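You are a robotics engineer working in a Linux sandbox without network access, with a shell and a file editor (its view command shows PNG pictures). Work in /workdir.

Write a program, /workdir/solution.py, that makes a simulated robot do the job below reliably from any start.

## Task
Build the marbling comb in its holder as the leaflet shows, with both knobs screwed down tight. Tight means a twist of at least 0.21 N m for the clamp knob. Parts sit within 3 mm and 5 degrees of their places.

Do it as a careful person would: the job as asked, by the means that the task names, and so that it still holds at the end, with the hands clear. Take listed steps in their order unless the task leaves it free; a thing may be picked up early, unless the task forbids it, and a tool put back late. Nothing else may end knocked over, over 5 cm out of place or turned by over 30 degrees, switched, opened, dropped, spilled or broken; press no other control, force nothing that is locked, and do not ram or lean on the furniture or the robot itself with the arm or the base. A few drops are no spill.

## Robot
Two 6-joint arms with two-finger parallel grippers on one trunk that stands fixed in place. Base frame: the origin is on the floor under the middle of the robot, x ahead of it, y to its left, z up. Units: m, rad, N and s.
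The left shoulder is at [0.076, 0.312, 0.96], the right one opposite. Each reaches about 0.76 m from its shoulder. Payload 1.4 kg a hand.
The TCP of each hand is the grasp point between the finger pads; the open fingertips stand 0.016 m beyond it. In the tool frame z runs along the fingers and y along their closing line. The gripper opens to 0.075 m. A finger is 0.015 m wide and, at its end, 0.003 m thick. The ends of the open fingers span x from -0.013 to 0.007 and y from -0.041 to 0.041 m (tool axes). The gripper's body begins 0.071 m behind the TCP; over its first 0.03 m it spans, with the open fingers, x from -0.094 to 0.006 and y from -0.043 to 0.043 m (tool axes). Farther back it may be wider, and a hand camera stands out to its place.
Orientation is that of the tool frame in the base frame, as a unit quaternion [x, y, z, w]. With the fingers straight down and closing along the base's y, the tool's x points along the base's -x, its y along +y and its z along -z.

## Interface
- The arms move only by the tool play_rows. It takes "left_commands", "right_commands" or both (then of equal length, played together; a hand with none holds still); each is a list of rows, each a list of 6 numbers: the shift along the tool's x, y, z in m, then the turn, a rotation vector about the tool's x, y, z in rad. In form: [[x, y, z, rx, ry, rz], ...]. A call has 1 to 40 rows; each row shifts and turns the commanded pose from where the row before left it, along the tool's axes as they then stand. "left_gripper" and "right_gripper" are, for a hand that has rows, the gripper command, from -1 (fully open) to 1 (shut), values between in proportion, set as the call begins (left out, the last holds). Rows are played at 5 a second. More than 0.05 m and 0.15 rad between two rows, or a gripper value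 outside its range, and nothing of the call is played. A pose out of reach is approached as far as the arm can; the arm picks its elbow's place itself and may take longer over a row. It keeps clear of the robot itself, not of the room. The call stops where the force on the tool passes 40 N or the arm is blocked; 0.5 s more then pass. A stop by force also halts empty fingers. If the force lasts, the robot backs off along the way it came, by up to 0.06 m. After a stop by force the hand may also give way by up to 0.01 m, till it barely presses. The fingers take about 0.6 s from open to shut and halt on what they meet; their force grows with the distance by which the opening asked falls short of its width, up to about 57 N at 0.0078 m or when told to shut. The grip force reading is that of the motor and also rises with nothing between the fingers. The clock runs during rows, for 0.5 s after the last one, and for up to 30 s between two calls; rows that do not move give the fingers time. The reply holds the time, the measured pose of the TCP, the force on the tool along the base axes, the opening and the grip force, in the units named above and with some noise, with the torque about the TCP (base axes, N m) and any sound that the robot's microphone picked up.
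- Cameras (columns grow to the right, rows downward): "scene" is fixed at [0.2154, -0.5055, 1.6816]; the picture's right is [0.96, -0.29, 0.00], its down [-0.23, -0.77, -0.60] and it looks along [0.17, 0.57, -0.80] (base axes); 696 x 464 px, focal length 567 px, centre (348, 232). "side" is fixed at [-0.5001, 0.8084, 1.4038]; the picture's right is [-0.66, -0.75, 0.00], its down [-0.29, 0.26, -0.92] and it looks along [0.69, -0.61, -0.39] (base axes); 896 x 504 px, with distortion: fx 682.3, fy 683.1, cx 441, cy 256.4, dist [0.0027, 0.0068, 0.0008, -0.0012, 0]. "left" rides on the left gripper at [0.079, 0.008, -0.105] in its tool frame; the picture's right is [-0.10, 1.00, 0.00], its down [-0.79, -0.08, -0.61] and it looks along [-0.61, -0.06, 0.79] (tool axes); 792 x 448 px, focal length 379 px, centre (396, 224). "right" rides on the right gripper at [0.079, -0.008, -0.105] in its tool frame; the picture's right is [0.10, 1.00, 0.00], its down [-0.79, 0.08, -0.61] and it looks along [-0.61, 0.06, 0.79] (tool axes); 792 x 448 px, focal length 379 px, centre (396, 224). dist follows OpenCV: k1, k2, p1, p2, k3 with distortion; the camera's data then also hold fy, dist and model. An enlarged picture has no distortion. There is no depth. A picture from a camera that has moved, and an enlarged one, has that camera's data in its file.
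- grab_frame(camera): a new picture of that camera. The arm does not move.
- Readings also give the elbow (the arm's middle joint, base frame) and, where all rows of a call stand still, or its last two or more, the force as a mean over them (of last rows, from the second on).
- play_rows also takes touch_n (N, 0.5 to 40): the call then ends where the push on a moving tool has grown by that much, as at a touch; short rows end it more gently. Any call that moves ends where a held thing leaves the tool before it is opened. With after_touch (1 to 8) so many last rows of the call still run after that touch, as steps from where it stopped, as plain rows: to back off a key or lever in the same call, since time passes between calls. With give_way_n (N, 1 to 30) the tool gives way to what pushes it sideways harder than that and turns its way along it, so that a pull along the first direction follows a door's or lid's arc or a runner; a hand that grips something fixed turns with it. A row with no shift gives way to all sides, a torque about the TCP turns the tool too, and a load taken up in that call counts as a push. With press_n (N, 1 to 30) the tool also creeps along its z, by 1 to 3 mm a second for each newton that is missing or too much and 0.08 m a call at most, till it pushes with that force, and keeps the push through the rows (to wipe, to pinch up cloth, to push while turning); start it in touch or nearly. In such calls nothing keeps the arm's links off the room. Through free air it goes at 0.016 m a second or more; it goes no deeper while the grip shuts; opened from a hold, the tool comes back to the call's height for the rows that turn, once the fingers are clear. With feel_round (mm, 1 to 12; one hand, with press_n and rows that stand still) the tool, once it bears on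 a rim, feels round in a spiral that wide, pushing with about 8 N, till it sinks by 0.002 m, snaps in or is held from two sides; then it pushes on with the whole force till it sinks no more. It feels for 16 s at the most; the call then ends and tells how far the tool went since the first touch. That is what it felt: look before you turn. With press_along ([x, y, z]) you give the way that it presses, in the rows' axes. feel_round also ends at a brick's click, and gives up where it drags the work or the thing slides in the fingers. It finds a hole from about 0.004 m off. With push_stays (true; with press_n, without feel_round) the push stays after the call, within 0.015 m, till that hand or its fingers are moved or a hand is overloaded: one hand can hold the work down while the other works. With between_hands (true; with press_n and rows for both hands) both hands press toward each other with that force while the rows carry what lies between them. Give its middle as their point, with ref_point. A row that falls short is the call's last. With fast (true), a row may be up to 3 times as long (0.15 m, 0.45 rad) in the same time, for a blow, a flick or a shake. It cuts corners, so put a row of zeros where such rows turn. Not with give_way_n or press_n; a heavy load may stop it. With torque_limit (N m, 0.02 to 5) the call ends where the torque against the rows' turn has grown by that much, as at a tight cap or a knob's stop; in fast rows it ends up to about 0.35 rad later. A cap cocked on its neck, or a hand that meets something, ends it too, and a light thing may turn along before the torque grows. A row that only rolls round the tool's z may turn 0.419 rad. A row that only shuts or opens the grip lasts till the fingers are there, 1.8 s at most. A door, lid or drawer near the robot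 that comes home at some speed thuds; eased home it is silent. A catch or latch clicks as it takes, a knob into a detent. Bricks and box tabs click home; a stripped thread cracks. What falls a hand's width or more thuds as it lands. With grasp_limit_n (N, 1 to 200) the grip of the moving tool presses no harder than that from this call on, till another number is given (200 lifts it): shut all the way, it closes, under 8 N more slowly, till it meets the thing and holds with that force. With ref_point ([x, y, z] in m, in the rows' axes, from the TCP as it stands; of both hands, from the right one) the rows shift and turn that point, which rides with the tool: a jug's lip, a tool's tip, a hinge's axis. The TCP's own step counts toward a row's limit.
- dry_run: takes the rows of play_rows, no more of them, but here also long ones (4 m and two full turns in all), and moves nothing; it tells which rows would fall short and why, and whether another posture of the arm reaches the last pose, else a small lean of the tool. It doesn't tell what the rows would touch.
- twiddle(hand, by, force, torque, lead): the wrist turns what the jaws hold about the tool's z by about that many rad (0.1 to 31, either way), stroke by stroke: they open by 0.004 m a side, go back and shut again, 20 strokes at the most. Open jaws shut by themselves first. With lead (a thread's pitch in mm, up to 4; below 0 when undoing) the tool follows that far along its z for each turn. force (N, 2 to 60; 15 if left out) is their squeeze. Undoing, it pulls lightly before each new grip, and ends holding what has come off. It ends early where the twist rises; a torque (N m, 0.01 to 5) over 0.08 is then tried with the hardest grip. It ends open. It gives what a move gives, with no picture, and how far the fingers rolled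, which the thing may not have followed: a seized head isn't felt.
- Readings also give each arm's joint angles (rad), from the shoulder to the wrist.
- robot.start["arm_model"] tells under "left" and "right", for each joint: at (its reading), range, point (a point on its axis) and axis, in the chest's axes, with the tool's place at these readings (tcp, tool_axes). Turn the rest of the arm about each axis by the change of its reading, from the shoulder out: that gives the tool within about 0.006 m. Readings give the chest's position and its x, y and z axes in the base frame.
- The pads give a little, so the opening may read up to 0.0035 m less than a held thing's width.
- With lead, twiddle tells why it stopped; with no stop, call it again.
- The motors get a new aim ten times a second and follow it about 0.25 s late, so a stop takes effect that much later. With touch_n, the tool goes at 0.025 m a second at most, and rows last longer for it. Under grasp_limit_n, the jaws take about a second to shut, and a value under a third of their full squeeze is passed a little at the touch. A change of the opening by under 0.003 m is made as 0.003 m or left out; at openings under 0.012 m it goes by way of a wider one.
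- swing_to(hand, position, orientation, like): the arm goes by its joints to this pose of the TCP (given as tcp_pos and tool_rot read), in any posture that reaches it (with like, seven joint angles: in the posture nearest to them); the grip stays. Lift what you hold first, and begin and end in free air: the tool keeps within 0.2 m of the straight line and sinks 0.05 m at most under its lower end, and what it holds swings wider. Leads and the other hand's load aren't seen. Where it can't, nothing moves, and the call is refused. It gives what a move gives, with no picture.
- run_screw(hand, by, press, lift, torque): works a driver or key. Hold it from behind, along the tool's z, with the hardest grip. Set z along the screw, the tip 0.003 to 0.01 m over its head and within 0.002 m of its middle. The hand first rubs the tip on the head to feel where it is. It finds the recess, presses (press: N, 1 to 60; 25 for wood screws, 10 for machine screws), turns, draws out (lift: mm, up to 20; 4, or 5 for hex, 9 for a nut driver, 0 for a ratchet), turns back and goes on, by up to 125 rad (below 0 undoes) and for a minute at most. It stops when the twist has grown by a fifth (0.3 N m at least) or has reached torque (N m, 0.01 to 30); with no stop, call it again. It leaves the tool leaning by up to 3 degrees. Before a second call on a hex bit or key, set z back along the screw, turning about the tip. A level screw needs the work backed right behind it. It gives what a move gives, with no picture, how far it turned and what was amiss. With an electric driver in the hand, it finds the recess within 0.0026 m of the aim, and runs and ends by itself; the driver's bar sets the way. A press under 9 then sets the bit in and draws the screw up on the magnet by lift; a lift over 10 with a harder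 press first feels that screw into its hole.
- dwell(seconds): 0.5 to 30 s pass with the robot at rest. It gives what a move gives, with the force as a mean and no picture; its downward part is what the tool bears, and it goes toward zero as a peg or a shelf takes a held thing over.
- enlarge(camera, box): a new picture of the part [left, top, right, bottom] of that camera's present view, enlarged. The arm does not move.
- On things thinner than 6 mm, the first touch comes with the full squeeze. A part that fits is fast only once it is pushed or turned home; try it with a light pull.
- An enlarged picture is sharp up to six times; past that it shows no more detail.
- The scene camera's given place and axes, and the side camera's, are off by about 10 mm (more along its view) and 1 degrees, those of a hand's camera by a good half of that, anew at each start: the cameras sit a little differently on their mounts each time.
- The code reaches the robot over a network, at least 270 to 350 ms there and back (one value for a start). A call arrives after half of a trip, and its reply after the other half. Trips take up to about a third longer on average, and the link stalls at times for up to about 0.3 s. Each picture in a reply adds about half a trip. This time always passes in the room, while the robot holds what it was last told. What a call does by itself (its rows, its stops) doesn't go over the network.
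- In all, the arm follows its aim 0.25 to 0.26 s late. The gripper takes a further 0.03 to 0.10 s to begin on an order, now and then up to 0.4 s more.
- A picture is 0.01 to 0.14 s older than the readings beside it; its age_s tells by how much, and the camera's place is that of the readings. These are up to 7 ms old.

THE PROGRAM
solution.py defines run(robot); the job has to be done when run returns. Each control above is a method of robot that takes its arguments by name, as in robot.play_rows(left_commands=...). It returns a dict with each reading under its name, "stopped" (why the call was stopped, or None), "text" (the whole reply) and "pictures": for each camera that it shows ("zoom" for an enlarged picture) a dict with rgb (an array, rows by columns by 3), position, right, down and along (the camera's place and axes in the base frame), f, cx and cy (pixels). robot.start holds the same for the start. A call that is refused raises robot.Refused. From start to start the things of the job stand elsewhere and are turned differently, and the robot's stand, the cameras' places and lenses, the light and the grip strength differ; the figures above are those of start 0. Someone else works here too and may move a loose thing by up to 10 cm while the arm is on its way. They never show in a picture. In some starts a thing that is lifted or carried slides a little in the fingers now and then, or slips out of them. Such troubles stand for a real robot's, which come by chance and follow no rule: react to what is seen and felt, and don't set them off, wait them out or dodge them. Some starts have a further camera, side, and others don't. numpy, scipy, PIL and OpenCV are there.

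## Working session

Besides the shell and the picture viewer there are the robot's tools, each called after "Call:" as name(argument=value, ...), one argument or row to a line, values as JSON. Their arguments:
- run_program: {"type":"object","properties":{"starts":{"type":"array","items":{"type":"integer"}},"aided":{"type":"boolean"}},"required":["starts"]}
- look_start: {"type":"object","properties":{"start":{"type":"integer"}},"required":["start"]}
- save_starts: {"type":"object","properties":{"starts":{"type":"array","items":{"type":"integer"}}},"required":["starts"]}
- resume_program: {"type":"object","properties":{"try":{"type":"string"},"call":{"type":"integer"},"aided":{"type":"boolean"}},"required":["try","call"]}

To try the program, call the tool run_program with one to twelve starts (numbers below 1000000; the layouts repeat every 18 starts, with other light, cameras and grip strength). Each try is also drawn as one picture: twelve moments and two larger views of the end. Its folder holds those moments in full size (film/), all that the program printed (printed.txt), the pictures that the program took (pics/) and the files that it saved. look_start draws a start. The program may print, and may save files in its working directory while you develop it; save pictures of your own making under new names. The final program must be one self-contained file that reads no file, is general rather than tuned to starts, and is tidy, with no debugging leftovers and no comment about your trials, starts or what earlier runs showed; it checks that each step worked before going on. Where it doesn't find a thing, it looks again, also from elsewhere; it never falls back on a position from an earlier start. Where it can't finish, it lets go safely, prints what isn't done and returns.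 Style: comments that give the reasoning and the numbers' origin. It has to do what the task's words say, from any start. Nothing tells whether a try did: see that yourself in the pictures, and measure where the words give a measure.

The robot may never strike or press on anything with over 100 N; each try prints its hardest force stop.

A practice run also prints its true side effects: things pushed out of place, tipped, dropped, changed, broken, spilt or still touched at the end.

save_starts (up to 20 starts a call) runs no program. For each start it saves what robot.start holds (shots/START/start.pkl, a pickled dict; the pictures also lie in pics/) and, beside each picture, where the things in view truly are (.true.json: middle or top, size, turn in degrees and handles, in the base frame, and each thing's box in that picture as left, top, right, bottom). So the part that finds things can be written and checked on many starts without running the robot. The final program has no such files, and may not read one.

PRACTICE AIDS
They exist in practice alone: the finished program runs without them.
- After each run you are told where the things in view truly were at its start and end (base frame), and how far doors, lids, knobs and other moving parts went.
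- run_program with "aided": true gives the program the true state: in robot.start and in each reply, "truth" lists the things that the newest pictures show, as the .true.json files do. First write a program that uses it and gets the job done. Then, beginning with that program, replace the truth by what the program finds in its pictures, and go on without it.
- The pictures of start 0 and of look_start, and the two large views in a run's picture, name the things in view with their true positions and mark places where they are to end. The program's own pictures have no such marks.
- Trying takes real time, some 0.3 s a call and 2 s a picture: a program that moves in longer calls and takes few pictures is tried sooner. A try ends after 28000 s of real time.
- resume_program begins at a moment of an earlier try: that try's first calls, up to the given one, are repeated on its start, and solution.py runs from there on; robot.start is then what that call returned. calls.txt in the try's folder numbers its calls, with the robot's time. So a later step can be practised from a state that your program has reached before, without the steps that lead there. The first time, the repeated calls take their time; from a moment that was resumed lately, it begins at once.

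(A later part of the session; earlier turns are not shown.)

```bash
cd /workdir && cat src/25_parts.py
```

```text
# ---------------------------------------------------------------- the kit
# Sizes are in mm, from fitting each part's outline to calibrated pictures.

# Tints are log(red/green), log(green/blue) and log(green), each relative to the neutral surfaces;
# the second triple is how far shading and reflections move them.
COLOURS = {
    "pale wood": ((0.18, 0.33, -0.1), (0.05, 0.07, 0.35)),
    "wood": ((0.28, 0.38, -0.25), (0.08, 0.11, 0.4)),
    "dark wood": ((0.30, 0.22, -0.9), (0.09, 0.09, 0.4)),
    "neutral": ((0.0, 0.0, -0.1), (0.06, 0.07, 0.4)),
    "paper": ((0.01, 0.02, 0.4), (0.08, 0.1, 0.2)),
    "red": ((0.96, 0.02, -0.88), (0.24, 0.13, 0.7)),
    "blue": ((-0.47, -0.39, -0.45), (0.18, 0.12, 0.5)),
    "yellow": ((0.11, 1.05, -0.05), (0.09, 0.33, 0.5)),
    "black": ((0.0, -0.02, -1.2), (0.1, 0.12, 0.45)),
}


def ring(radius, z, count=12):
    return np.c_[polygon(radius, count), np.full(count, z)] * MM


def board(half_x, half_y, z=0):
    """Patches of a wooden rectangle: wood just within its rim and none just beyond."""
    def rim(x, y):
        return np.r_[grid((-x, x), np.arange(-y, y, 12), [z]), grid(np.arange(-x, x, 4), (-y, y), [z])] * MM
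    return [("wood", rim(half_x - 6, half_y - 6)), ("not wood", rim(half_x + 12, half_y + 12))]


# The pin bar's frame: origin in the middle of its top, x away from the robot, y along the bar.
BAR_HEIGHT = 71 * MM
STUD_Y, STUD_HEIGHT = 128, 38.7
STUD_TOPS = grid([0], (-STUD_Y, STUD_Y), [STUD_HEIGHT]) * MM
THICK_HOLES = [(12.5, 34 * (k + 0.5), 0) for k in range(-3, 3)]
THIN_HOLES = [(-12.5, 34 * k, 0) for k in range(-3, 4)]
PEG_HOLES = [(0, 153 * s, 0) for s in (-1, 1)]
BAR = Shape("pin bar", [box((-25.1, 25.1), (-180.1, 180.1), (-12, 0))]
            + [Rod(2.9, (0, STUD_HEIGHT), (0, s * STUD_Y), rims=(False, False), step=2) for s in (-1, 1)]
            + [Hole(c, r) for holes, r in ((THICK_HOLES, 2.56), (THIN_HOLES, 1.64), (PEG_HOLES, 4.08)) for c in holes])
HOLDER = Shape("holder", BAR.solids + [box((-39.5, 39.5), (-199.6, 199.6), (-71, -64.8), 10)]
               + [box((-35.6, 35.6), (s * 166.7, s * 189.7), (-64.8, -2.4)) for s in (-1, 1)], [
    ("pale wood", grid((-20, 0, 20), np.linspace(-172, 172, 12), [0]) * MM),
    ("dark wood", np.r_[grid([-33], np.linspace(-190, 190, 14), [-65]), grid([-35], (-178, 178), (-50, -30, -10)),
                        grid((-20, 0, 20), (-185, 185), [-2])] * MM),
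    ("neutral", np.r_[grid([-50], np.linspace(-190, 190, 12), [-71]), grid((-30, 0, 30), (-210, 210), [-2])] * MM)])

HEAD = 11  # the height of a pin's or peg's head; their origin is in the middle of the head, the tip below it


def headed(name, colour, head, shaft, blunt, length, point=5):
    """A pin or peg from the radii of its head, shaft and very tip, its length and the length of its point."""
    top, tip = HEAD / 2, HEAD / 2 - length
    shape = Shape(name, [Rod(head, (-top, top - 0.8), step=0.6),
                         Rod((head, head - 0.8), (top - 0.8, top), rims=(False, True), step=0.6),
                         Rod(shaft, (tip + point, -top), rims=(False, False)),
                         Rod((blunt, shaft), (tip, tip + point), rims=(True, False), step=0.3)],
                  [(colour, np.r_[ring(head - 2.5, 3, 6), ring(head - 2.5, -3, 6)]),
                   ("not " + colour, np.r_[ring(head + 6, 0, 10), grid([0], [0], (-top - 9, top + 9)) * MM])])
    shape.colour, shape.head, shape.tip = colour, head * MM, tip * MM * UP
    return shape


THICK = headed("thick pin", "red", 6, 2.48, 0.6, 61)
THIN = headed("thin pin", "blue", 6, 1.5, 0.6, 61)
PEG = headed("guide peg", "yellow", 8, 4, 0.9, 43)
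PEG.patches += [("wood", grid([0], [0], np.linspace(-30, -14, 5)) * MM), ("not wood", grid([0], (-11, 11), (-28, -16)) * MM)]

# A knob's origin is in the middle of its octagonal grip, under which sits a round boss.
KNOB = Shape("knob", [Prism(polygon(14.78 * MM, 8), -6 * MM, 6 * MM, MM), Hole((0, 0, 6), 3.28),
                      Rod(8, (-12, -6), rims=(True, False))],
             [("black", np.r_[ring(11, 4), ring(6, 0, 6)]), ("not black", ring(27, 0))])
KNOB.tip = -12 * MM * UP

# The origin of the strips and of a pin block is in the middle of their top face.
CORK_THICKNESS, CLAMP_THICKNESS, HANDLE_HEIGHT = 4, 11.5, 26.5
STRIP_HOLES = [Hole((0, s * STUD_Y, 0), 3.6) for s in (-1, 1)]
CORK = Shape("cork strip", [box((-22, 22), (-168, 168), (-CORK_THICKNESS, 0), 1.2)] + STRIP_HOLES, board(22, 168))
CLAMP = Shape("clamp bar", [box((-22, 22), (-168, 168), (-CLAMP_THICKNESS, 0), 1.5),
                            box((-8.5, 8.5), (-74, 74), (0, HANDLE_HEIGHT), 4)] + STRIP_HOLES, board(22, 168))
THICKNESS = {CORK: CORK_THICKNESS * MM, CLAMP: CLAMP_THICKNESS * MM}
BLOCK = Shape("pin block", [box((-36, 36), (-76, 76), (-26, 0), 4)], board(36, 76))
RACK_HEIGHT = 12
RACK = Shape("rack", [box((-63.5, 63.5), (s * 95, s * 107), (0, RACK_HEIGHT), 3) for s in (-1, 1)]
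             + [box((-8, 8), (-95, 95), (0, 3), 4)])

# The leaflet's frame lies in its face, x across it and z up along it; it leans back from its foot.
LEAFLET_LEAN = 30 * DEG
LEAFLET = Shape("leaflet", [box((0, 1.5), (-210, 210), (0, 330), 8)],
                [("paper", np.r_[grid([0], (-205, 205), np.arange(10, 320, 20)), grid([0], np.arange(-200, 201, 20), (4, 14))] * MM),
                 ("not paper", np.r_[grid([0], (-222, 222), np.arange(10, 320, 20)), grid([-9], np.arange(-200, 201, 20), [-8])] * MM)])
LEAFLET.skin = grid([0], np.linspace(-210, 210, 36), np.linspace(0, 330, 28)) * MM  # no fingertip comes near it
```

```bash
cd /workdir && cat src/30_arm.py
```

```text
# ---------------------------------------------------------------- the arms
# Link sizes and joint ranges are those of robot.start["arm_model"]. The six angles used here are:
# bearing, lean of the upper arm, bend of the elbow, bend of the wrist, side swing and roll.

UPPER_ARM, FOREARM, WRIST_LINK = 0.264, 0.25224, 0.074
WRIST_TO_TCP = np.array([0.044, 0, 0.1663])
JOINT_LOW = np.array([-2.0, -1.5, 0.46, -1.27, -1.48, -2.02])  # the elbow is kept off its stretched, singular end
JOINT_HIGH = np.array([2.0, 2.0, 2.75, 1.74, 1.48, 2.02])


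def arm_base(side):
    return np.array([0.06, 0.3 * SIDE[side], 0.96])


def forward(side, q):
    """The tool's pose at joint angles q."""
    leans = np.cumsum(q[..., 1:4], -1)
    out, up = (trig(leans) @ [UPPER_ARM, FOREARM, WRIST_LINK] for trig in (np.sin, np.cos))
    wrist = arm_base(side) + np.stack([(out + 0.02) * np.cos(q[..., 0]), (out + 0.02) * np.sin(q[..., 0]), up], -1)
    R = about(2, q[..., 0]) @ about(1, leans[..., 2]) @ about(0, -q[..., 4]) @ about(2, q[..., 5])
    return Pose(wrist + R @ WRIST_TO_TCP, R)


def inverse(side, pose):
    """The joint angles for a tool pose; out of reach the elbow's bend comes out negative."""
    wrist = pose.p - pose.R @ WRIST_TO_TCP - arm_base(side)
    R = about(2, -bearing(wrist)) @ pose.R
    last = np.arctan2(R[..., 0, 2], R[..., 2, 2]) % (2 * np.pi)
    out = norm(wrist[..., :2]) - 0.02 - WRIST_LINK * np.sin(last)
    up = wrist[..., 2] - WRIST_LINK * np.cos(last)
    cosine = (out ** 2 + up ** 2 - UPPER_ARM ** 2 - FOREARM ** 2) / (2 * UPPER_ARM * FOREARM)
    bend = np.arccos(np.clip(cosine, -1, 1))
    lean = np.arctan2(out, up) - np.arctan2(FOREARM * np.sin(bend), UPPER_ARM + FOREARM * np.cos(bend))
    return np.stack([bearing(wrist), lean, bend + np.minimum(1 - cosine, 0), last - lean - bend,
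                     np.arcsin(np.clip(R[..., 1, 2], -1, 1)), np.arctan2(R[..., 1, 0], R[..., 1, 1])], -1)


def nominal_mount(side):
    """The hand camera in the tool frame, as the robot gives it."""
    s = SIDE[side]
    axes = np.array([[-0.0975 * s, 0.9952, 0], [-0.7872, -0.0772 * s, -0.6119], [-0.609, -0.0596 * s, 0.791]])
    return Pose([0.0792, 0.0078 * s, -0.1047], turn(turn_vector(axes.T)))


# A finger's outline as its own camera sees it, in mm, with y counted outward from the pad.
FINGER_OUTLINE = np.array([(-41.5, 0.6, -31.4), (-6.2, -0.4, 13.8), (6.2, -0.2, 15.3), (8.0, 1.8, 13.6),
                           (8.3, 6.4, -13.5), (9.1, 21.2, -51.3)])
# Slices through a finger: z, far x, near x and thickness.
FINGER_SLICES = np.array([(15.5, -6, 5, 2), (12, -8, 8, 2.5), (4, -14, 8, 4), (-14, -27, 8.5, 6.5), (-34, -44, 9, 14),
                          (-52, -68, 9, 21.5), (-68, -94, 9, 30)])
CAMERA_RADIUS, CAMERA_BEHIND = 21, 9  # mm: a ball round the camera, its middle this far behind the lens


def on_finger(points, finger, opening):
    return points * MM * [1, finger, 1] + [0, finger * opening / 2, 0]


def finger_cover(view, mount, opening):
    """The pixels that the hand's own fingers and their rail cover."""
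    corners = [[(x, y, z) for x, y in ((far, 0), (near, 0), (near, thick))] for z, far, near, thick in FINGER_SLICES]
    corners.append([(-94, 0, -90), (9, 0, -90), (9, 30, -90)])
    pieces = [on_finger(np.array(a + b), s, opening) for s in (-1, 1) for a, b in zip(corners, corners[1:])]
    pieces.append(grid([8], (-60, 60), (-57, -90)) * MM)
    cover = np.zeros(view.covered.shape, np.uint8)
    for piece in pieces:
        pixels = view.project(view.pose @ mount.inv @ piece).clip(-9000, 9000)
        cv2.fillConvexPoly(cover, cv2.convexHull(pixels.round().astype(np.int32)), 1)
    return cv2.dilate(cover, np.ones((5, 5), np.uint8)) > 0


def hand_distance(points, opening, camera):
    """No more than the distance of points (tool frame) from the hand, whose sizes are in mm here."""
    x, y, z = np.moveaxis(points / MM, -1, 0)
    y = np.abs(y)
    far, near, thick = (np.interp(-z, -FINGER_SLICES[:, 0], FINGER_SLICES[:, k]) for k in (1, 2, 3))
    out = y - opening / 2 / MM
    parts = [(0.8 * (far - x), x - near, -out, 0.92 * (out - thick), z - 15.5, -71 - z),  # the fingers
             (-94 - x, x - 9, y - 45, z + 68, -101 - z),  # their drive
             (np.hypot(x + 44, y) - 35, z + 101, -260 - z),  # the wrist
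             (-x, x - 80, y - 18, z + 100, -140 - z),  # the camera's bracket
             (norm(points - camera) / MM - CAMERA_RADIUS,)]
    return functools.reduce(np.minimum, (functools.reduce(np.maximum, part) for part in parts)) * MM


def hand_corners(openings):
    """For each opening, the points of the hand, camera aside, that can be its lowest."""
    slices = np.array([(x, s * y, z, s) for z, far, near, thick in FINGER_SLICES for x in (far, near) for y in (0, thick) for s in (-1, 1)])
    corners = np.vstack([slices, grid((-94, 9), (-45, 45), (-68, -101), [0])])
    return corners[:, :3] * MM + np.multiply.outer(openings / 2, np.outer(corners[:, 3], [0, 1, 0]))


# A hand as the other hand has to reckon with it: fingers, drive, wrist and camera.
HAND = Shape("hand", [box((-45, 9), (-40, 40), (-35, 16)), box((-94, 9), (-48, 48), (-101, -35)),
                      box((-82, -6), (-38, 38), (-260, -101)), box((9, 108), (-32, 32), (-140, -85))])
HAND.skin = HAND.skin[::5]


class Arm:
    """One arm. Poses are true poses in the base frame: the joints' offsets are put in and taken out here."""

    def __init__(self, robot, side):
        self.robot, self.side, self.base = robot, side, arm_base(side)
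        self.offsets, self.mount, self.white = np.zeros(6), nominal_mount(side), None
        self.load, self.width = None, 0.0  # the thing held, in the tool frame, and the opening that it gave
        self.lens = robot.start["pictures"][side]
        self.take(robot.start)
        self.aim = self.read  # the pose last commanded, as the motors would read it
        # The place given with a picture is about a millimetre off the motors' readings, by a steady shift.
        self.picture_shift = (View(self.lens).pose @ nominal_mount(side).inv).p - self.read.p

    def take(self, reply):
        self.reply = reply
        self.read = Pose(reply[self.side + "_tcp_pos"], Rotation.from_quat(reply[self.side + "_tool_rot"]).as_matrix())
        self.opening = reply[self.side + "_opening"]
        self.force = np.array(reply.get(self.side + "_mean force", reply[self.side + "_ft_force"]))
        self.torque = np.array(reply[self.side + "_torque"])

    @property
    def pose(self):
        return forward(self.side, inverse(self.side, self.read) + self.offsets)

    def held(self, pose=None):
        """The thing in the hand, where it is now or would be with the tool at a pose."""
        return self.load.at((pose or self.pose) @ self.load.pose)

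    def check_load(self):
        if self.opening < self.width - 4 * MM:
            name, self.load = self.load.shape.name, None
            raise Trouble(f"a {name} has slipped out of the fingers")

    def joints(self, pose):
        return inverse(self.side, pose) - self.offsets

    def leeway(self, pose):
        """How far, in rad, the nearest joint stays from its limit at a pose (negative: out of reach)."""
        q = self.joints(pose)
        return np.minimum(q - JOINT_LOW, JOINT_HIGH - q).min(-1)

    def play(self, aims, opening=None, hold=0, **options):
        """Plays one row for each aim; returns why it stopped early, if it did."""
        aims = list(aims)
        aims += [aims[-1] if aims else self.aim] * hold
        if opening is not None:
            options[self.side + "_gripper"] = float(np.clip(1 - opening / 0.0375, -1, 1))
        for first in range(0, len(aims), 40):
            rows = []
            for aim in aims[first:first + 40]:
                step, self.aim = self.aim.inv @ aim, aim
                rows.append(np.r_[step.p, turn_vector(step.R)].tolist())
            self.take(self.robot.play_rows(**{self.side + "_commands": rows}, **options))
            lag = self.aim.minus(self.read)
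            note("play", self.side, self.reply["clock"], len(rows), self.pose.p, (lag[:3] / MM).round(1), (lag[3:] / DEG).round(1), self.force, self.torque, self.opening, self.reply[self.side + "_grip_force"], self.reply["stopped"] or "", *[l for l in self.reply["text"].splitlines() if "sound" in l.lower() or "hear" in l.lower()])  # DEV
            if self.reply["stopped"] or norm(lag[:3]) > 0.02:
                self.aim = self.read  # the robot has dropped its old aim
                return self.reply["stopped"] or "fell short"
        return None

    def swing(self, *poses, pace=1.0, **options):
        """Goes through poses on straight lines in joint space, which stay within the joints' ranges."""
        q, aims = inverse(self.side, self.aim), []
        for pose in poses:
            goal = self.joints(pose)
            fine = forward(self.side, np.linspace(q, goal, 21))
            steps = np.abs(fine[1:].minus(fine[:-1]))
            rows = 20 * max(norm(steps[:, :3]).max() / 0.046, norm(steps[:, 3:]).max() / 0.14) / pace
            aims += list(forward(self.side, np.linspace(q, goal, int(rows) + 2)[1:]))
            q = goal
        return self.play(aims, **options)

    def command(self, pose):
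        """What the motors read when the tool is truly at a pose."""
        return forward(self.side, self.joints(pose))

    def line(self, aim, pace=1.0, **options):
        """Moves the aim on a straight line."""
        start, change = self.aim, aim.minus(self.aim)
        rows = int(max(norm(change[:3]) / 0.046, norm(change[3:]) / 0.14) / pace) + 1
        steps = np.linspace(0, 1, rows + 1)[1:, None] * change
        return self.play(start.turned(steps[:, 3:], start.p) + steps[:, :3], **options)

    def shift(self, change, **options):
        """Moves the tool by a vector, keeping the strain with which the soft joints now follow their aim."""
        return self.line(self.aim_for(self.pose + change), **options)

    def aim_for(self, pose):
        """The aim that takes the tool to a pose if each joint trails its aim as it does now."""
        trail = inverse(self.side, self.aim) - inverse(self.side, self.read)
        return forward(self.side, self.joints(pose) + trail)

    def settle(self, goal, point=(0, 0, 0), within=(0.6 * MM, 1.2 * MM), tries=6, **options):
        """Corrects the aim till a point of the tool is where the goal pose has it, `within` (level, in height)."""
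        for attempt in range(tries + 1):
            error = self.pose @ point - goal @ point
            note("settle", (error / MM).round(1), (self.pose.minus(goal)[3:] / DEG).round(1))  # DEV
            if norm(error[:2]) < within[0] and abs(error[2]) < within[1]:
                return True
            aim = self.aim_for(goal)
            blocked = norm(aim.p - self.read.p) > 14 * MM and attempt > 0  # some 7 N, more than the joints' friction
            if attempt == tries or blocked or self.line(aim, hold=2, **options):
                return False

    def foresee(self, opening=None):
        """A view that only tells where points would show in a picture taken now."""
        view = View(self.lens, self.pose @ self.mount, self.white)
        view.covered = finger_cover(view, self.mount, self.opening if opening is None else opening)
        return view

    def look(self, at=None, width=None):
        """A picture from the hand's camera; enlarged to `width` metres round the point `at`, if given."""
        if at is None:
            picture = self.robot.grab_frame(camera=self.side)["pictures"][self.side]
        else:
            whole = self.foresee()
            half = np.array([1, 0.565]) * np.clip(whole.f * width / 2 / norm(at - whole.pose.p), 66, 390)
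            middle = np.clip(whole.project(at), half, whole.size - half)
            box_ = np.r_[middle - half, middle + half].tolist()
            picture = self.robot.enlarge(camera=self.side, box=box_)["pictures"]["zoom"]
        view = View(picture, white=None if at is None else self.white)
        read = view.pose @ nominal_mount(self.side).inv + -self.picture_shift
        note("look", self.side, (read.minus(self.read)[:3] / MM).round(2), (read.minus(self.read)[3:] / DEG).round(2))  # DEV
        self.read = read  # the arm creeps on for a second after a move, and this reading is the newer one
        view.side, view.angles, view.opening = self.side, inverse(self.side, read), self.opening
        self.place(view)
        keep_view(view, self.mount)  # DEV
        return view

    def place(self, view):
        """Gives a view its camera's pose by the present calibration."""
        view.pose = forward(self.side, view.angles + self.offsets) @ self.mount
        view.covered = finger_cover(view, self.mount, view.opening)

    def find_mount(self, views):
        """Finds where the camera truly sits from the open fingers' outline, dark against what lies behind."""
        wires = [Wire(on_finger(FINGER_OUTLINE, s, self.opening)[::s], 1.5 * MM) for s in (-1, 1)]
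        fingers = Thing(Shape("fingers", wires), Pose())
        for view in views:
            view.pose, view.covered = nominal_mount(self.side), np.zeros_like(view.covered)
        points, tangents = (v[::3] for v in outline(views[0], fingers))
        along = unit(views[0].project(points + 1e-4 * tangents) - views[0].project(points))
        outward = 3 * np.c_[along[:, 1], -along[:, 0]]

        def contrast(shifts):
            pixels = views[0].project(points + shifts[:, None])
            steps = [view.sample("tint", pixels + outward) - view.sample("tint", pixels - outward) for view in views]
            return np.clip(np.array(steps)[..., 2], -0.3, 0.3).mean((0, 2))

        shift, _ = anneal(contrast, [15 * MM] * 3, 1000)
        fit = track(views, fingers.at(Pose(shift)), [5 * MM] * 3 + [0.2 * DEG] * 3, (4, 3, 2))
        if fit.share > 0.85:
            self.mount = fit.pose.inv @ nominal_mount(self.side)
        for view in views:
            self.place(view)
        note("mount", self.side, fit.share, (self.mount.minus(nominal_mount(self.side)) / [MM, MM, MM, DEG, DEG, DEG]).round(2))  # DEV
        return fit.share > 0.85


class Calibration:
    """The holder's pose and both arms' offsets, fitted to all pictures of the holder so far.

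    The motors' readings are degrees off, but by offsets that stay put: with them the tool is known to
    under a millimetre. The unknowns are the holder (x, y, z, yaw) and, for each arm, six joint offsets
    and a small shift of the camera and turn round the TCP, of which the fingers' outline tells little.
    """

    USUAL = np.r_[0.6, 0, 0.811, 0, np.zeros(24)]
    SPREAD = np.r_[0.045, 0.045, 0.004, 0.04, np.tile([0.03, 0.012, 0.012, 0.05, 0.04, 0.04] + [0.0002] * 3 + [0.005] * 3, 2)]
    NOISE = np.diag([0.6 * MM] * 3 + [0.12 * DEG] * 3) ** 2  # what the joints' play leaves unexplained

    def __init__(self, arms):
        self.arms, self.x, self.covariance = arms, self.USUAL.copy(), np.diag(self.SPREAD ** 2)
        self.mounts, self.sightings = {}, {side: [] for side in arms}
        self.holder = level(self.x[:3])

    def unknowns(self, side, x):
        own = x[4:16] if side == "left" else x[16:]
        return own[:6], self.mounts[side].turned(own[9:], np.zeros(3)) + own[6:9]

    def add(self, view, fit):
        """Takes in one sighting of the holder, tracked round the camera's place."""
        whiten = np.linalg.cholesky(np.linalg.inv(4 * np.linalg.inv(fit.information) + self.NOISE)).T
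        camera, sightings = fit.pose.inv @ view.pose, self.sightings[view.side]
        sightings.append((view.angles, camera.p, camera.R, whiten))
        del sightings[8:-30]  # the first, widely spread ones and the latest
        stacks = {side: [np.array(v) for v in zip(*seen)] for side, seen in self.sightings.items() if seen}

        def residuals(x):
            parts = [(x - self.USUAL) / self.SPREAD]
            for side, (angles, p, R, whiten) in stacks.items():
                offsets, mount = self.unknowns(side, x)
                error = (level(x[:3], x[3]) @ Pose(p, R)).minus(forward(side, angles + offsets) @ mount)
                parts.append((whiten @ error[..., None]).ravel())
            return np.concatenate(parts)

        self.x, self.covariance = gauss_newton(residuals, self.x, 4 if len(sightings) < 6 else 1)
        self.holder = level(self.x[:3], self.x[3])
        for side in stacks:
            self.arms[side].offsets, self.arms[side].mount = self.unknowns(side, self.x)

    def doubt(self, view):
        """A root of the covariance with which the holder's pose round this view's camera is foreseen."""
        self.mounts.setdefault(view.side, self.arms[view.side].mount)

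        def camera(x):
            offsets, mount = self.unknowns(view.side, x)
            seen = self.holder @ level(x[:3], x[3]).inv @ forward(view.side, view.angles + offsets) @ mount
            return seen.minus(view.pose)

        J = jacobian(camera, self.x)
        return np.linalg.cholesky(J @ self.covariance @ J.T + 4 * self.NOISE)

    def sight(self, view, tries=4):
        """Finds the empty holder in a view from an arm that is not yet well known, and learns from it."""
        for _ in range(tries):
            if self.sightings[view.side] and len(outline(view, Thing(HOLDER, self.holder))[0]) < 250:
                break
            fit = locate([view], Thing(HOLDER, self.holder), self.doubt(view), pivot=view.pose.p, tries=0)
            note("sight", view.side, 0, round(fit.share, 2), fit.count)  # DEV
            if fit.share > 0.86 and fit.count > 250:
                self.add(view, fit)
                return True
        return False
```

```bash
cd /workdir && cat src/40_bench.py
```

```text
# ---------------------------------------------------------------- the bench

def spot(side, x, y, z, heading, tilt, roll=0):
    """A tool pose given for the left arm, in m and degrees (heading: toward the middle); mirrored for the right."""
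    s = SIDE[side]
    return Pose([x, s * y, z], hand_turn(-s * heading * DEG, tilt * DEG) @ about(2, s * roll * DEG))


def resting(height, lean, count, period=2 * np.pi):
    """Poses over the base frame's origin, at `count` bearings."""
    return [Pose(height * UP, about(2, k * period / count) @ about(1, lean * DEG)) for k in range(count)]


# How each part usually rests, with its origin's height over the table. A peg leans on its head and tip.
RESTS = {THICK: resting(59.5 * MM, 0, 1), THIN: resting(59.5 * MM, 0, 1), PEG: resting(7.5 * MM, 82, 24),
         KNOB: resting(12 * MM, 0, 2, np.pi / 4), BLOCK: resting(26 * MM, 0, 45, np.pi),
         CORK: resting(19 * MM, 0, 90, np.pi)}
LYING = {THICK: resting(5.9 * MM, 84.5, 12), THIN: resting(5.9 * MM, 84.5, 12), PEG: resting(7.5 * MM, 82, 12),
         KNOB: resting(12 * MM, 0, 2, np.pi / 4)}


class Bench:
    """What stands on the table, how it is found and how a hand gets past it."""

    def __init__(self, robot):
        self.arms = {side: Arm(robot, side) for side in SIDE}
        self.calibration = Calibration(self.arms)
        self.loose, self.fitted, self.leaflet = [], [], None
        self.at_work = set()  # the arms that are not parked at their sides

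    @property
    def holder(self):
        return Thing(HOLDER, self.calibration.holder)

    @property
    def table(self):
        return self.holder.pose.p[2] - BAR_HEIGHT

    def leaflet_at(self, x, y):
        return Thing(LEAFLET, self.holder.pose @ Pose([x, y, 3 * MM - BAR_HEIGHT], about(1, LEAFLET_LEAN)))

    def things(self, without=()):
        """All that is known. Until the leaflet is found, it is taken to stand all along the holder's back."""
        leaflets = [self.leaflet] if self.leaflet else [self.leaflet_at(0.04, y) for y in (-0.18, 0.18)]
        return [thing for thing in [self.holder] + leaflets + self.fitted + self.loose if thing not in without]

    def other(self, arm):
        return self.arms["left" if arm.side == "right" else "right"]

    def obstacles(self, arm, without=()):
        other = self.other(arm)
        hand = [Thing(HAND, other.pose)] + [other.held() for _ in [other.load] if other.load]
        return self.things(without) + hand * (other in self.at_work and arm in self.at_work)

    # ------------------------------------------------------------ keeping clear

    def clearance(self, arm, poses, opening, without=(), load=None, floor=0.0):
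        """For a stack of tool poses: how far the hand, and a load in it, stay from the table and all things."""
        camera, opening = arm.mount @ (-CAMERA_BEHIND * MM * UP), np.broadcast_to(opening, len(poses.p))
        fingers = (poses @ hand_corners(opening))[..., 2].min(-1) + 3 * MM  # their tips may all but touch the table
        lowest = np.minimum(fingers, (poses @ camera)[..., 2] - CAMERA_RADIUS * MM)
        gaps, things = lowest - self.table + floor, self.obstacles(arm, without)
        cloud = np.vstack([thing.pose @ thing.shape.skin for thing in things])
        middles = poses @ np.array([0, 0, -0.08])
        cloud = cloud[np.all((cloud > middles.min(0, initial=9) - 0.16) & (cloud < middles.max(0, initial=-9) + 0.16), 1)]
        tree = cKDTree(cloud)
        for k in np.flatnonzero(gaps > 0):
            near = cloud[tree.query_ball_point(middles[k], 0.15)]
            near = near[near[:, 2] > lowest[k] - 0.04]
            gaps[k] = hand_distance(poses[k].inv @ near, opening[k], camera).min(initial=min(gaps[k], 0.04))
        if load:
            points = poses @ (load.pose @ load.shape.skin[::len(load.shape.skin) // 250 + 1])
            gaps = np.minimum(gaps, points[..., 2].min(-1) - self.table)
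            for thing in things:
                gaps = np.minimum(gaps, thing.distance(points).min(-1))
        return gaps

    def detours(self, arm, start, goal):
        """Yields ways between two poses, as their corners in joint space: raised ever higher, then at random."""
        first, last, raising = arm.joints(start), arm.joints(goal), np.array([0, -1, 0, 1, 0, 0])  # keeps the tool's tilt
        for up, down in sorted(grid(*[(0, 0.08, 0.17, 0.3, 0.45)] * 2), key=sum):
            yield [first] + [(q + by * raising).clip(JOINT_LOW, JOINT_HIGH) for q, by in ((first, up), (last, down)) if by] + [last]
        steps = RANDOM.uniform([0, 0.6], [0.6, 1], (2000, 2))[..., None] * goal.minus(start)
        scatter = np.linspace(0.03, 0.15, 2000)[:, None, None] * (RANDOM.normal(size=(2000, 2, 3)) + 0.7 * UP)
        vias = start.turned(steps[..., 3:], start.p) + steps[..., :3] + scatter
        fine = (arm.leeway(vias) > 0.05) & np.all((vias.p > [0.22, -0.55, 0.8]) & (vias.p < [0.75, 0.55, 1.15]), -1)
        corners = arm.joints(vias[fine.all(1)])
        for pair in corners[::len(corners) // 150 + 1]:
            yield [first, *pair, last]

    def route(self, arm, start, goal, opening, without=(), load=None):
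        """Poses to swing through from start to goal, and the pace that is safe."""
        best = None
        for tried, corners in enumerate(self.detours(arm, start, goal)):
            legs = [np.linspace(a, b, int(np.abs(b - a).max() / 0.03) + 2) for a, b in zip(corners, corners[1:])]
            poses = forward(arm.side, np.vstack(legs) + arm.offsets)
            from_ends = np.array([norm(poses.p - poses.p[k]) for k in (0, -1)])
            # Under way, the hand stays above whatever may have been put on the table unseen.
            gaps = self.clearance(arm, poses, opening, without, load, -np.minimum(0.055, 0.2 * from_ends.min(0)))
            way = [forward(arm.side, q + arm.offsets) for q in corners[1:]]

            def spare(wanted, widening):
                return np.min(gaps - np.minimum(wanted, (gaps[[0, -1], None] - 2 * MM + widening * from_ends).min(0)))

            # The arm cuts corners by up to a centimetre at speed, but less so near a move's ends.
            if spare(15 * MM, 0.25) >= 0:
                return way, 1.0
            if best is None or spare(7 * MM, 0.05) > best[0]:
                best = spare(7 * MM, 0.05), way
            if tried >= 24 and best[0] >= 0:
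                break
        if best[0] < -2 * MM:
            raise Trouble(f"there is no clear way for the {arm.side} hand")
        return best[1], 0.35

    def go(self, arm, goal, opening=None, without=(), pace=1.0, **options):
        """Takes a hand through free air to a pose."""
        if arm.leeway(goal) < 0:
            raise Trouble("a pose is out of reach")
        if arm not in self.at_work:  # unless both were set to work, one hand waits at its side
            for other in list(self.at_work):
                self.park(other)
            self.at_work.add(arm)
        way, safe = self.route(arm, arm.pose, goal, max(arm.opening, opening or 0), without, arm.load)
        stopped = arm.swing(*way, pace=min(pace, safe), opening=opening, **options)
        if stopped:
            raise Trouble(f"the {arm.side} hand stopped on its way: {stopped}")

    def park(self, arm):
        self.go(arm, spot(arm.side, 0.28, 0.43, 0.98, 10, 12), hold=1)
        self.at_work.remove(arm)

    # ------------------------------------------------------------ looking round

    def vantages(self, arm, points, count=500):
        """Random free poses of a hand, and how well its camera sees each of the points from there (0 to 1)."""
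        x, y, z, heading, tilt, roll = RANDOM.uniform([0.22, -0.05, 0.9, -60, -10, -40], [0.66, 0.52, 1.03, 100, 50, 40], (8 * count, 6)).T
        s = SIDE[arm.side]
        poses = Pose(np.c_[x, s * y, z], hand_turn(-s * heading * DEG, tilt * DEG) @ about(2, roll * DEG))
        poses = poses[arm.leeway(poses) > 0.2][:count]
        poses = poses[self.clearance(arm, poses, 0.0, floor=-0.09) > 0.03]  # over whatever may stand unknown
        probe, values = arm.foresee(0.0), []
        for pose in poses:
            probe.pose = pose @ arm.mount
            seen = probe.shows(probe.project(points), 20)
            for thing in (self.holder, self.leaflet or self.leaflet_at(0.15, 0)):
                seen[seen] = ~thing.hides(probe.pose.p, points[seen], 4 * MM)
            values.append(seen * np.minimum(1, (0.32 / norm(points - probe.pose.p)) ** 2))
        return poses, np.array(values)

    def viewpoint(self, arm, points, opening, near=None, without=()):
        """A free pose from which a hand's camera sees the points well: from close by, and from near a given pose."""
        count, middle, probe = 1500, points.mean(0), arm.foresee(opening)
        aside = 200 if arm.load else 60  # a thing in the hand takes up the middle of the picture
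        heading, tilt, roll, column, row, distance = RANDOM.uniform([-1.4, 0, -0.7, 396 - aside, 70, 0.15],
                                                                    [1.4, 1.1, 0.7, 396 + aside, 150, 0.36], (count, 6)).T
        R = hand_turn(bearing(middle - arm.base) + heading, tilt) @ about(2, roll)
        sight = unit(np.c_[np.c_[column, row] - probe.centre, np.full(count, probe.f)]) * distance[:, None]
        poses = Pose(middle - (R @ (arm.mount @ sight)[..., None])[..., 0], R)
        steep = unit((poses @ arm.mount).p - middle)[:, 2]
        worth = np.minimum(1, 0.19 / distance) * np.clip(steep / 0.45, 0.01, 1)
        if near is not None:
            worth = worth / (1 + 0.4 * norm(poses.minus(near)[:, 3:]))
        order = np.argsort(-worth)
        order = order[arm.leeway(poses[order]) > 0.15][:250]
        order = order[self.clearance(arm, poses[order], opening, load=arm.load) > 0.015]
        screens, best, best_worth = self.obstacles(arm, without), None, 0.0
        for k in order:
            if worth[k] < best_worth:
                break
            probe.pose = poses[k] @ arm.mount
            seen = probe.shows(probe.project(points), 10)
            for thing in screens + [arm.held(poses[k]) for _ in [arm.load] if arm.load]:
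                seen[seen] = ~thing.hides(probe.pose.p, points[seen], MM)
            if worth[k] * seen.mean() ** 2 > best_worth:
                best, best_worth = poses[k], worth[k] * seen.mean() ** 2
        if best is None:
            raise Trouble(f"the {arm.side} camera has no view of its work")
        return best

    def sweep(self, arm, count, near=None):
        """Yields views that show the arm's half of the table, or the place `near`, from different sides."""
        points = grid(np.arange(0.3, 0.79, 0.03), SIDE[arm.side] * np.arange(-0.09, 0.53, 0.03), [self.table + 0.01])
        points = points[self.holder.distance(points) > 0.005]
        wanted = np.ones(len(points)) if near is None else np.exp(-(norm(points - near) / 0.15) ** 2)
        poses, values = self.vantages(arm, points)
        wanted = wanted / (values.mean(0) + 0.03) ** 0.5  # nooks that few poses show count the more
        for _ in range(count):
            best = (values * wanted).sum(1).argmax()
            wanted = wanted * np.exp(-values[best])
            values[norm(poses.p - poses.p[best]) < 0.09] *= 0.3
            self.go(arm, poses[best], 0.0, hold=1)
            yield arm.look()

    def survey(self):
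        """Calibrates both arms on the holder and returns views of the whole table."""
        views = []
        for arm in self.arms.values():
            self.park(arm)
        for side, arm in self.arms.items():
            for x in (0.27, 0.32, 0.37):
                if x > 0.27:  # something dark lay behind the fingers
                    self.go(arm, spot(side, x, 0.45, 0.95, -20, 12), hold=1)
                views.append(arm.look())
                arm.white = views[-1].white
                if arm.find_mount(views[-1:]):
                    break
            else:
                raise Trouble(f"the {side} camera does not show its fingers")
            for pose in self.sighting_poses(arm):
                if arm.leeway(pose) > 0.1:
                    self.go(arm, pose, 0.0, hold=1)
                    views.append(arm.look())
                    self.calibration.sight(views[-1])
            if len(self.calibration.sightings[side]) < 3:
                raise Trouble(f"the {side} camera does not find the holder")
            for view in self.sweep(arm, 4):
                views.append(view)
                self.calibration.sight(view, 1)
        for view in views:
            self.arms[view.side].place(view)
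        return views

    def sighting_poses(self, arm):
        """Postures that tell the six joints' offsets apart. The first ones are safe with the holder unknown."""
        yield spot(arm.side, 0.42, 0.10, 1.0, 10, 24)
        yield spot(arm.side, 0.31, 0.10, 0.96, 12, 35, -30)
        if not self.calibration.sightings[arm.side]:
            yield spot(arm.side, 0.36, 0.28, 0.97, 20, 35)
        if self.calibration.sightings[arm.side]:
            x, y, _ = self.holder.pose.p * [1, SIDE[arm.side], 1]
            yield spot(arm.side, x - 0.08, y + 0.12, 0.92, 10, 45)
            yield spot(arm.side, x - 0.12, y + 0.22, 0.92, 62, 33, 35)
            yield spot(arm.side, x - 0.12, y + 0.37, 0.93, 34, 45)

    # ------------------------------------------------------------ finding things

    def scan(self, views):
        screens = [self.holder.pose @ HOLDER.solids[k].skin() for k in (0, -1, -2)]  # the bar and its two posts
        return Scan(views, screens + [self.leaflet.pose @ LEAFLET.skin])

    def candidates(self, scan, shape, taken=()):
        """Yields (score, thing) for the places where a part may be, best first, fitted to the views' edges."""
        rests = [rest + self.table * UP for rest in RESTS[shape]]
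        small = len(shape.skin) < 500
        for score, thing in scan.search(shape, rests, 0.08 if small else 0.3, taken):
            spread = [3 * MM, 3 * MM, 1.5 * MM, DEG, DEG, 12 * DEG] if small else [4 * MM, 4 * MM, 2 * MM, 0.5 * DEG, 0.5 * DEG, 2 * DEG]
            fit = track(scan.views, thing, spread, (3, 2) if small else (8, 5, 3, 2), [self.holder], thing.pose.p)
            note("candidate", shape.name, round(score, 2), round(fit.share, 2), fit.count, (self.holder.pose.inv @ fit.pose.p / MM).round(), round(fit.pose.yaw / DEG))  # DEV
            yield score, thing.at(fit.pose)

    def find_things(self, views):
        """Fills in all that stands on the table from the survey's views."""
        spread = [0.022, 0.06, 0.5 * MM, 0.001, 0.001, 0.08]
        fits = [locate(views, self.leaflet_at(0.11, 0), spread, [self.holder], tries=0) for _ in range(2)]
        self.leaflet = Thing(LEAFLET, max(fits, key=lambda fit: fit.count).pose)
        scan = self.scan(views)
        for shape, count in ((CORK, 2), (BLOCK, 2), (THICK, 6), (THIN, 7), (PEG, 2), (KNOB, 2)):
            taken = list(self.loose) if shape is BLOCK else []
            self.loose += [thing for _, thing in itertools.islice(self.candidates(scan, shape, taken), count)]
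            if shape is CORK:
                self.tell_strips(views)

    def tell_strips(self, views):
        """Of the two strips, the cork is the speckled one (about three times as grainy). The rack lies under it."""
        def grain(strip):
            points, values = strip.pose @ (grid((-15, 15), np.arange(-160, 161, 2), [0]) * MM), [[0.01]]
            for view in views:
                pixels = view.project(points)
                step = 1.5 * unit(view.project(points + MM * strip.pose.R[:, 1]) - pixels)
                before, here, after = (view.sample("tint", pixels + k * step)[:, 2] for k in (-1, 0, 1))
                sharp = view.shows(pixels, 5) & (norm(points - view.pose.p) < 0.33) & (view.sample("wood", pixels) > 0.3)
                values.append(np.abs(before + after - 2 * here)[sharp])
            return np.median(np.concatenate(values))

        if len(self.loose) < 2:
            raise Trouble("the cork strip and the clamp bar are not in sight")
        strips, self.loose = sorted(self.loose, key=grain, reverse=True), []
        for strip, shape, thickness in zip(strips, (CORK, CLAMP), (CORK_THICKNESS, CLAMP_THICKNESS)):
            guess = level(np.r_[strip.pose.p[:2], self.table + (RACK_HEIGHT + thickness) * MM], wrap(strip.pose.yaw, np.pi))
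            fit = track(views, Thing(shape, guess), [2 * MM, 2 * MM, MM, 0.5 * DEG, 0.5 * DEG, DEG], (6, 4, 3, 2), [self.holder], guess.p)
            self.loose.append(Thing(shape, fit.pose))
        cork = self.loose[0].pose
        self.loose.append(Thing(RACK, level(np.r_[cork.p[:2], self.table], cork.yaw) @ Pose([-38 * MM, 0, 0])))
```

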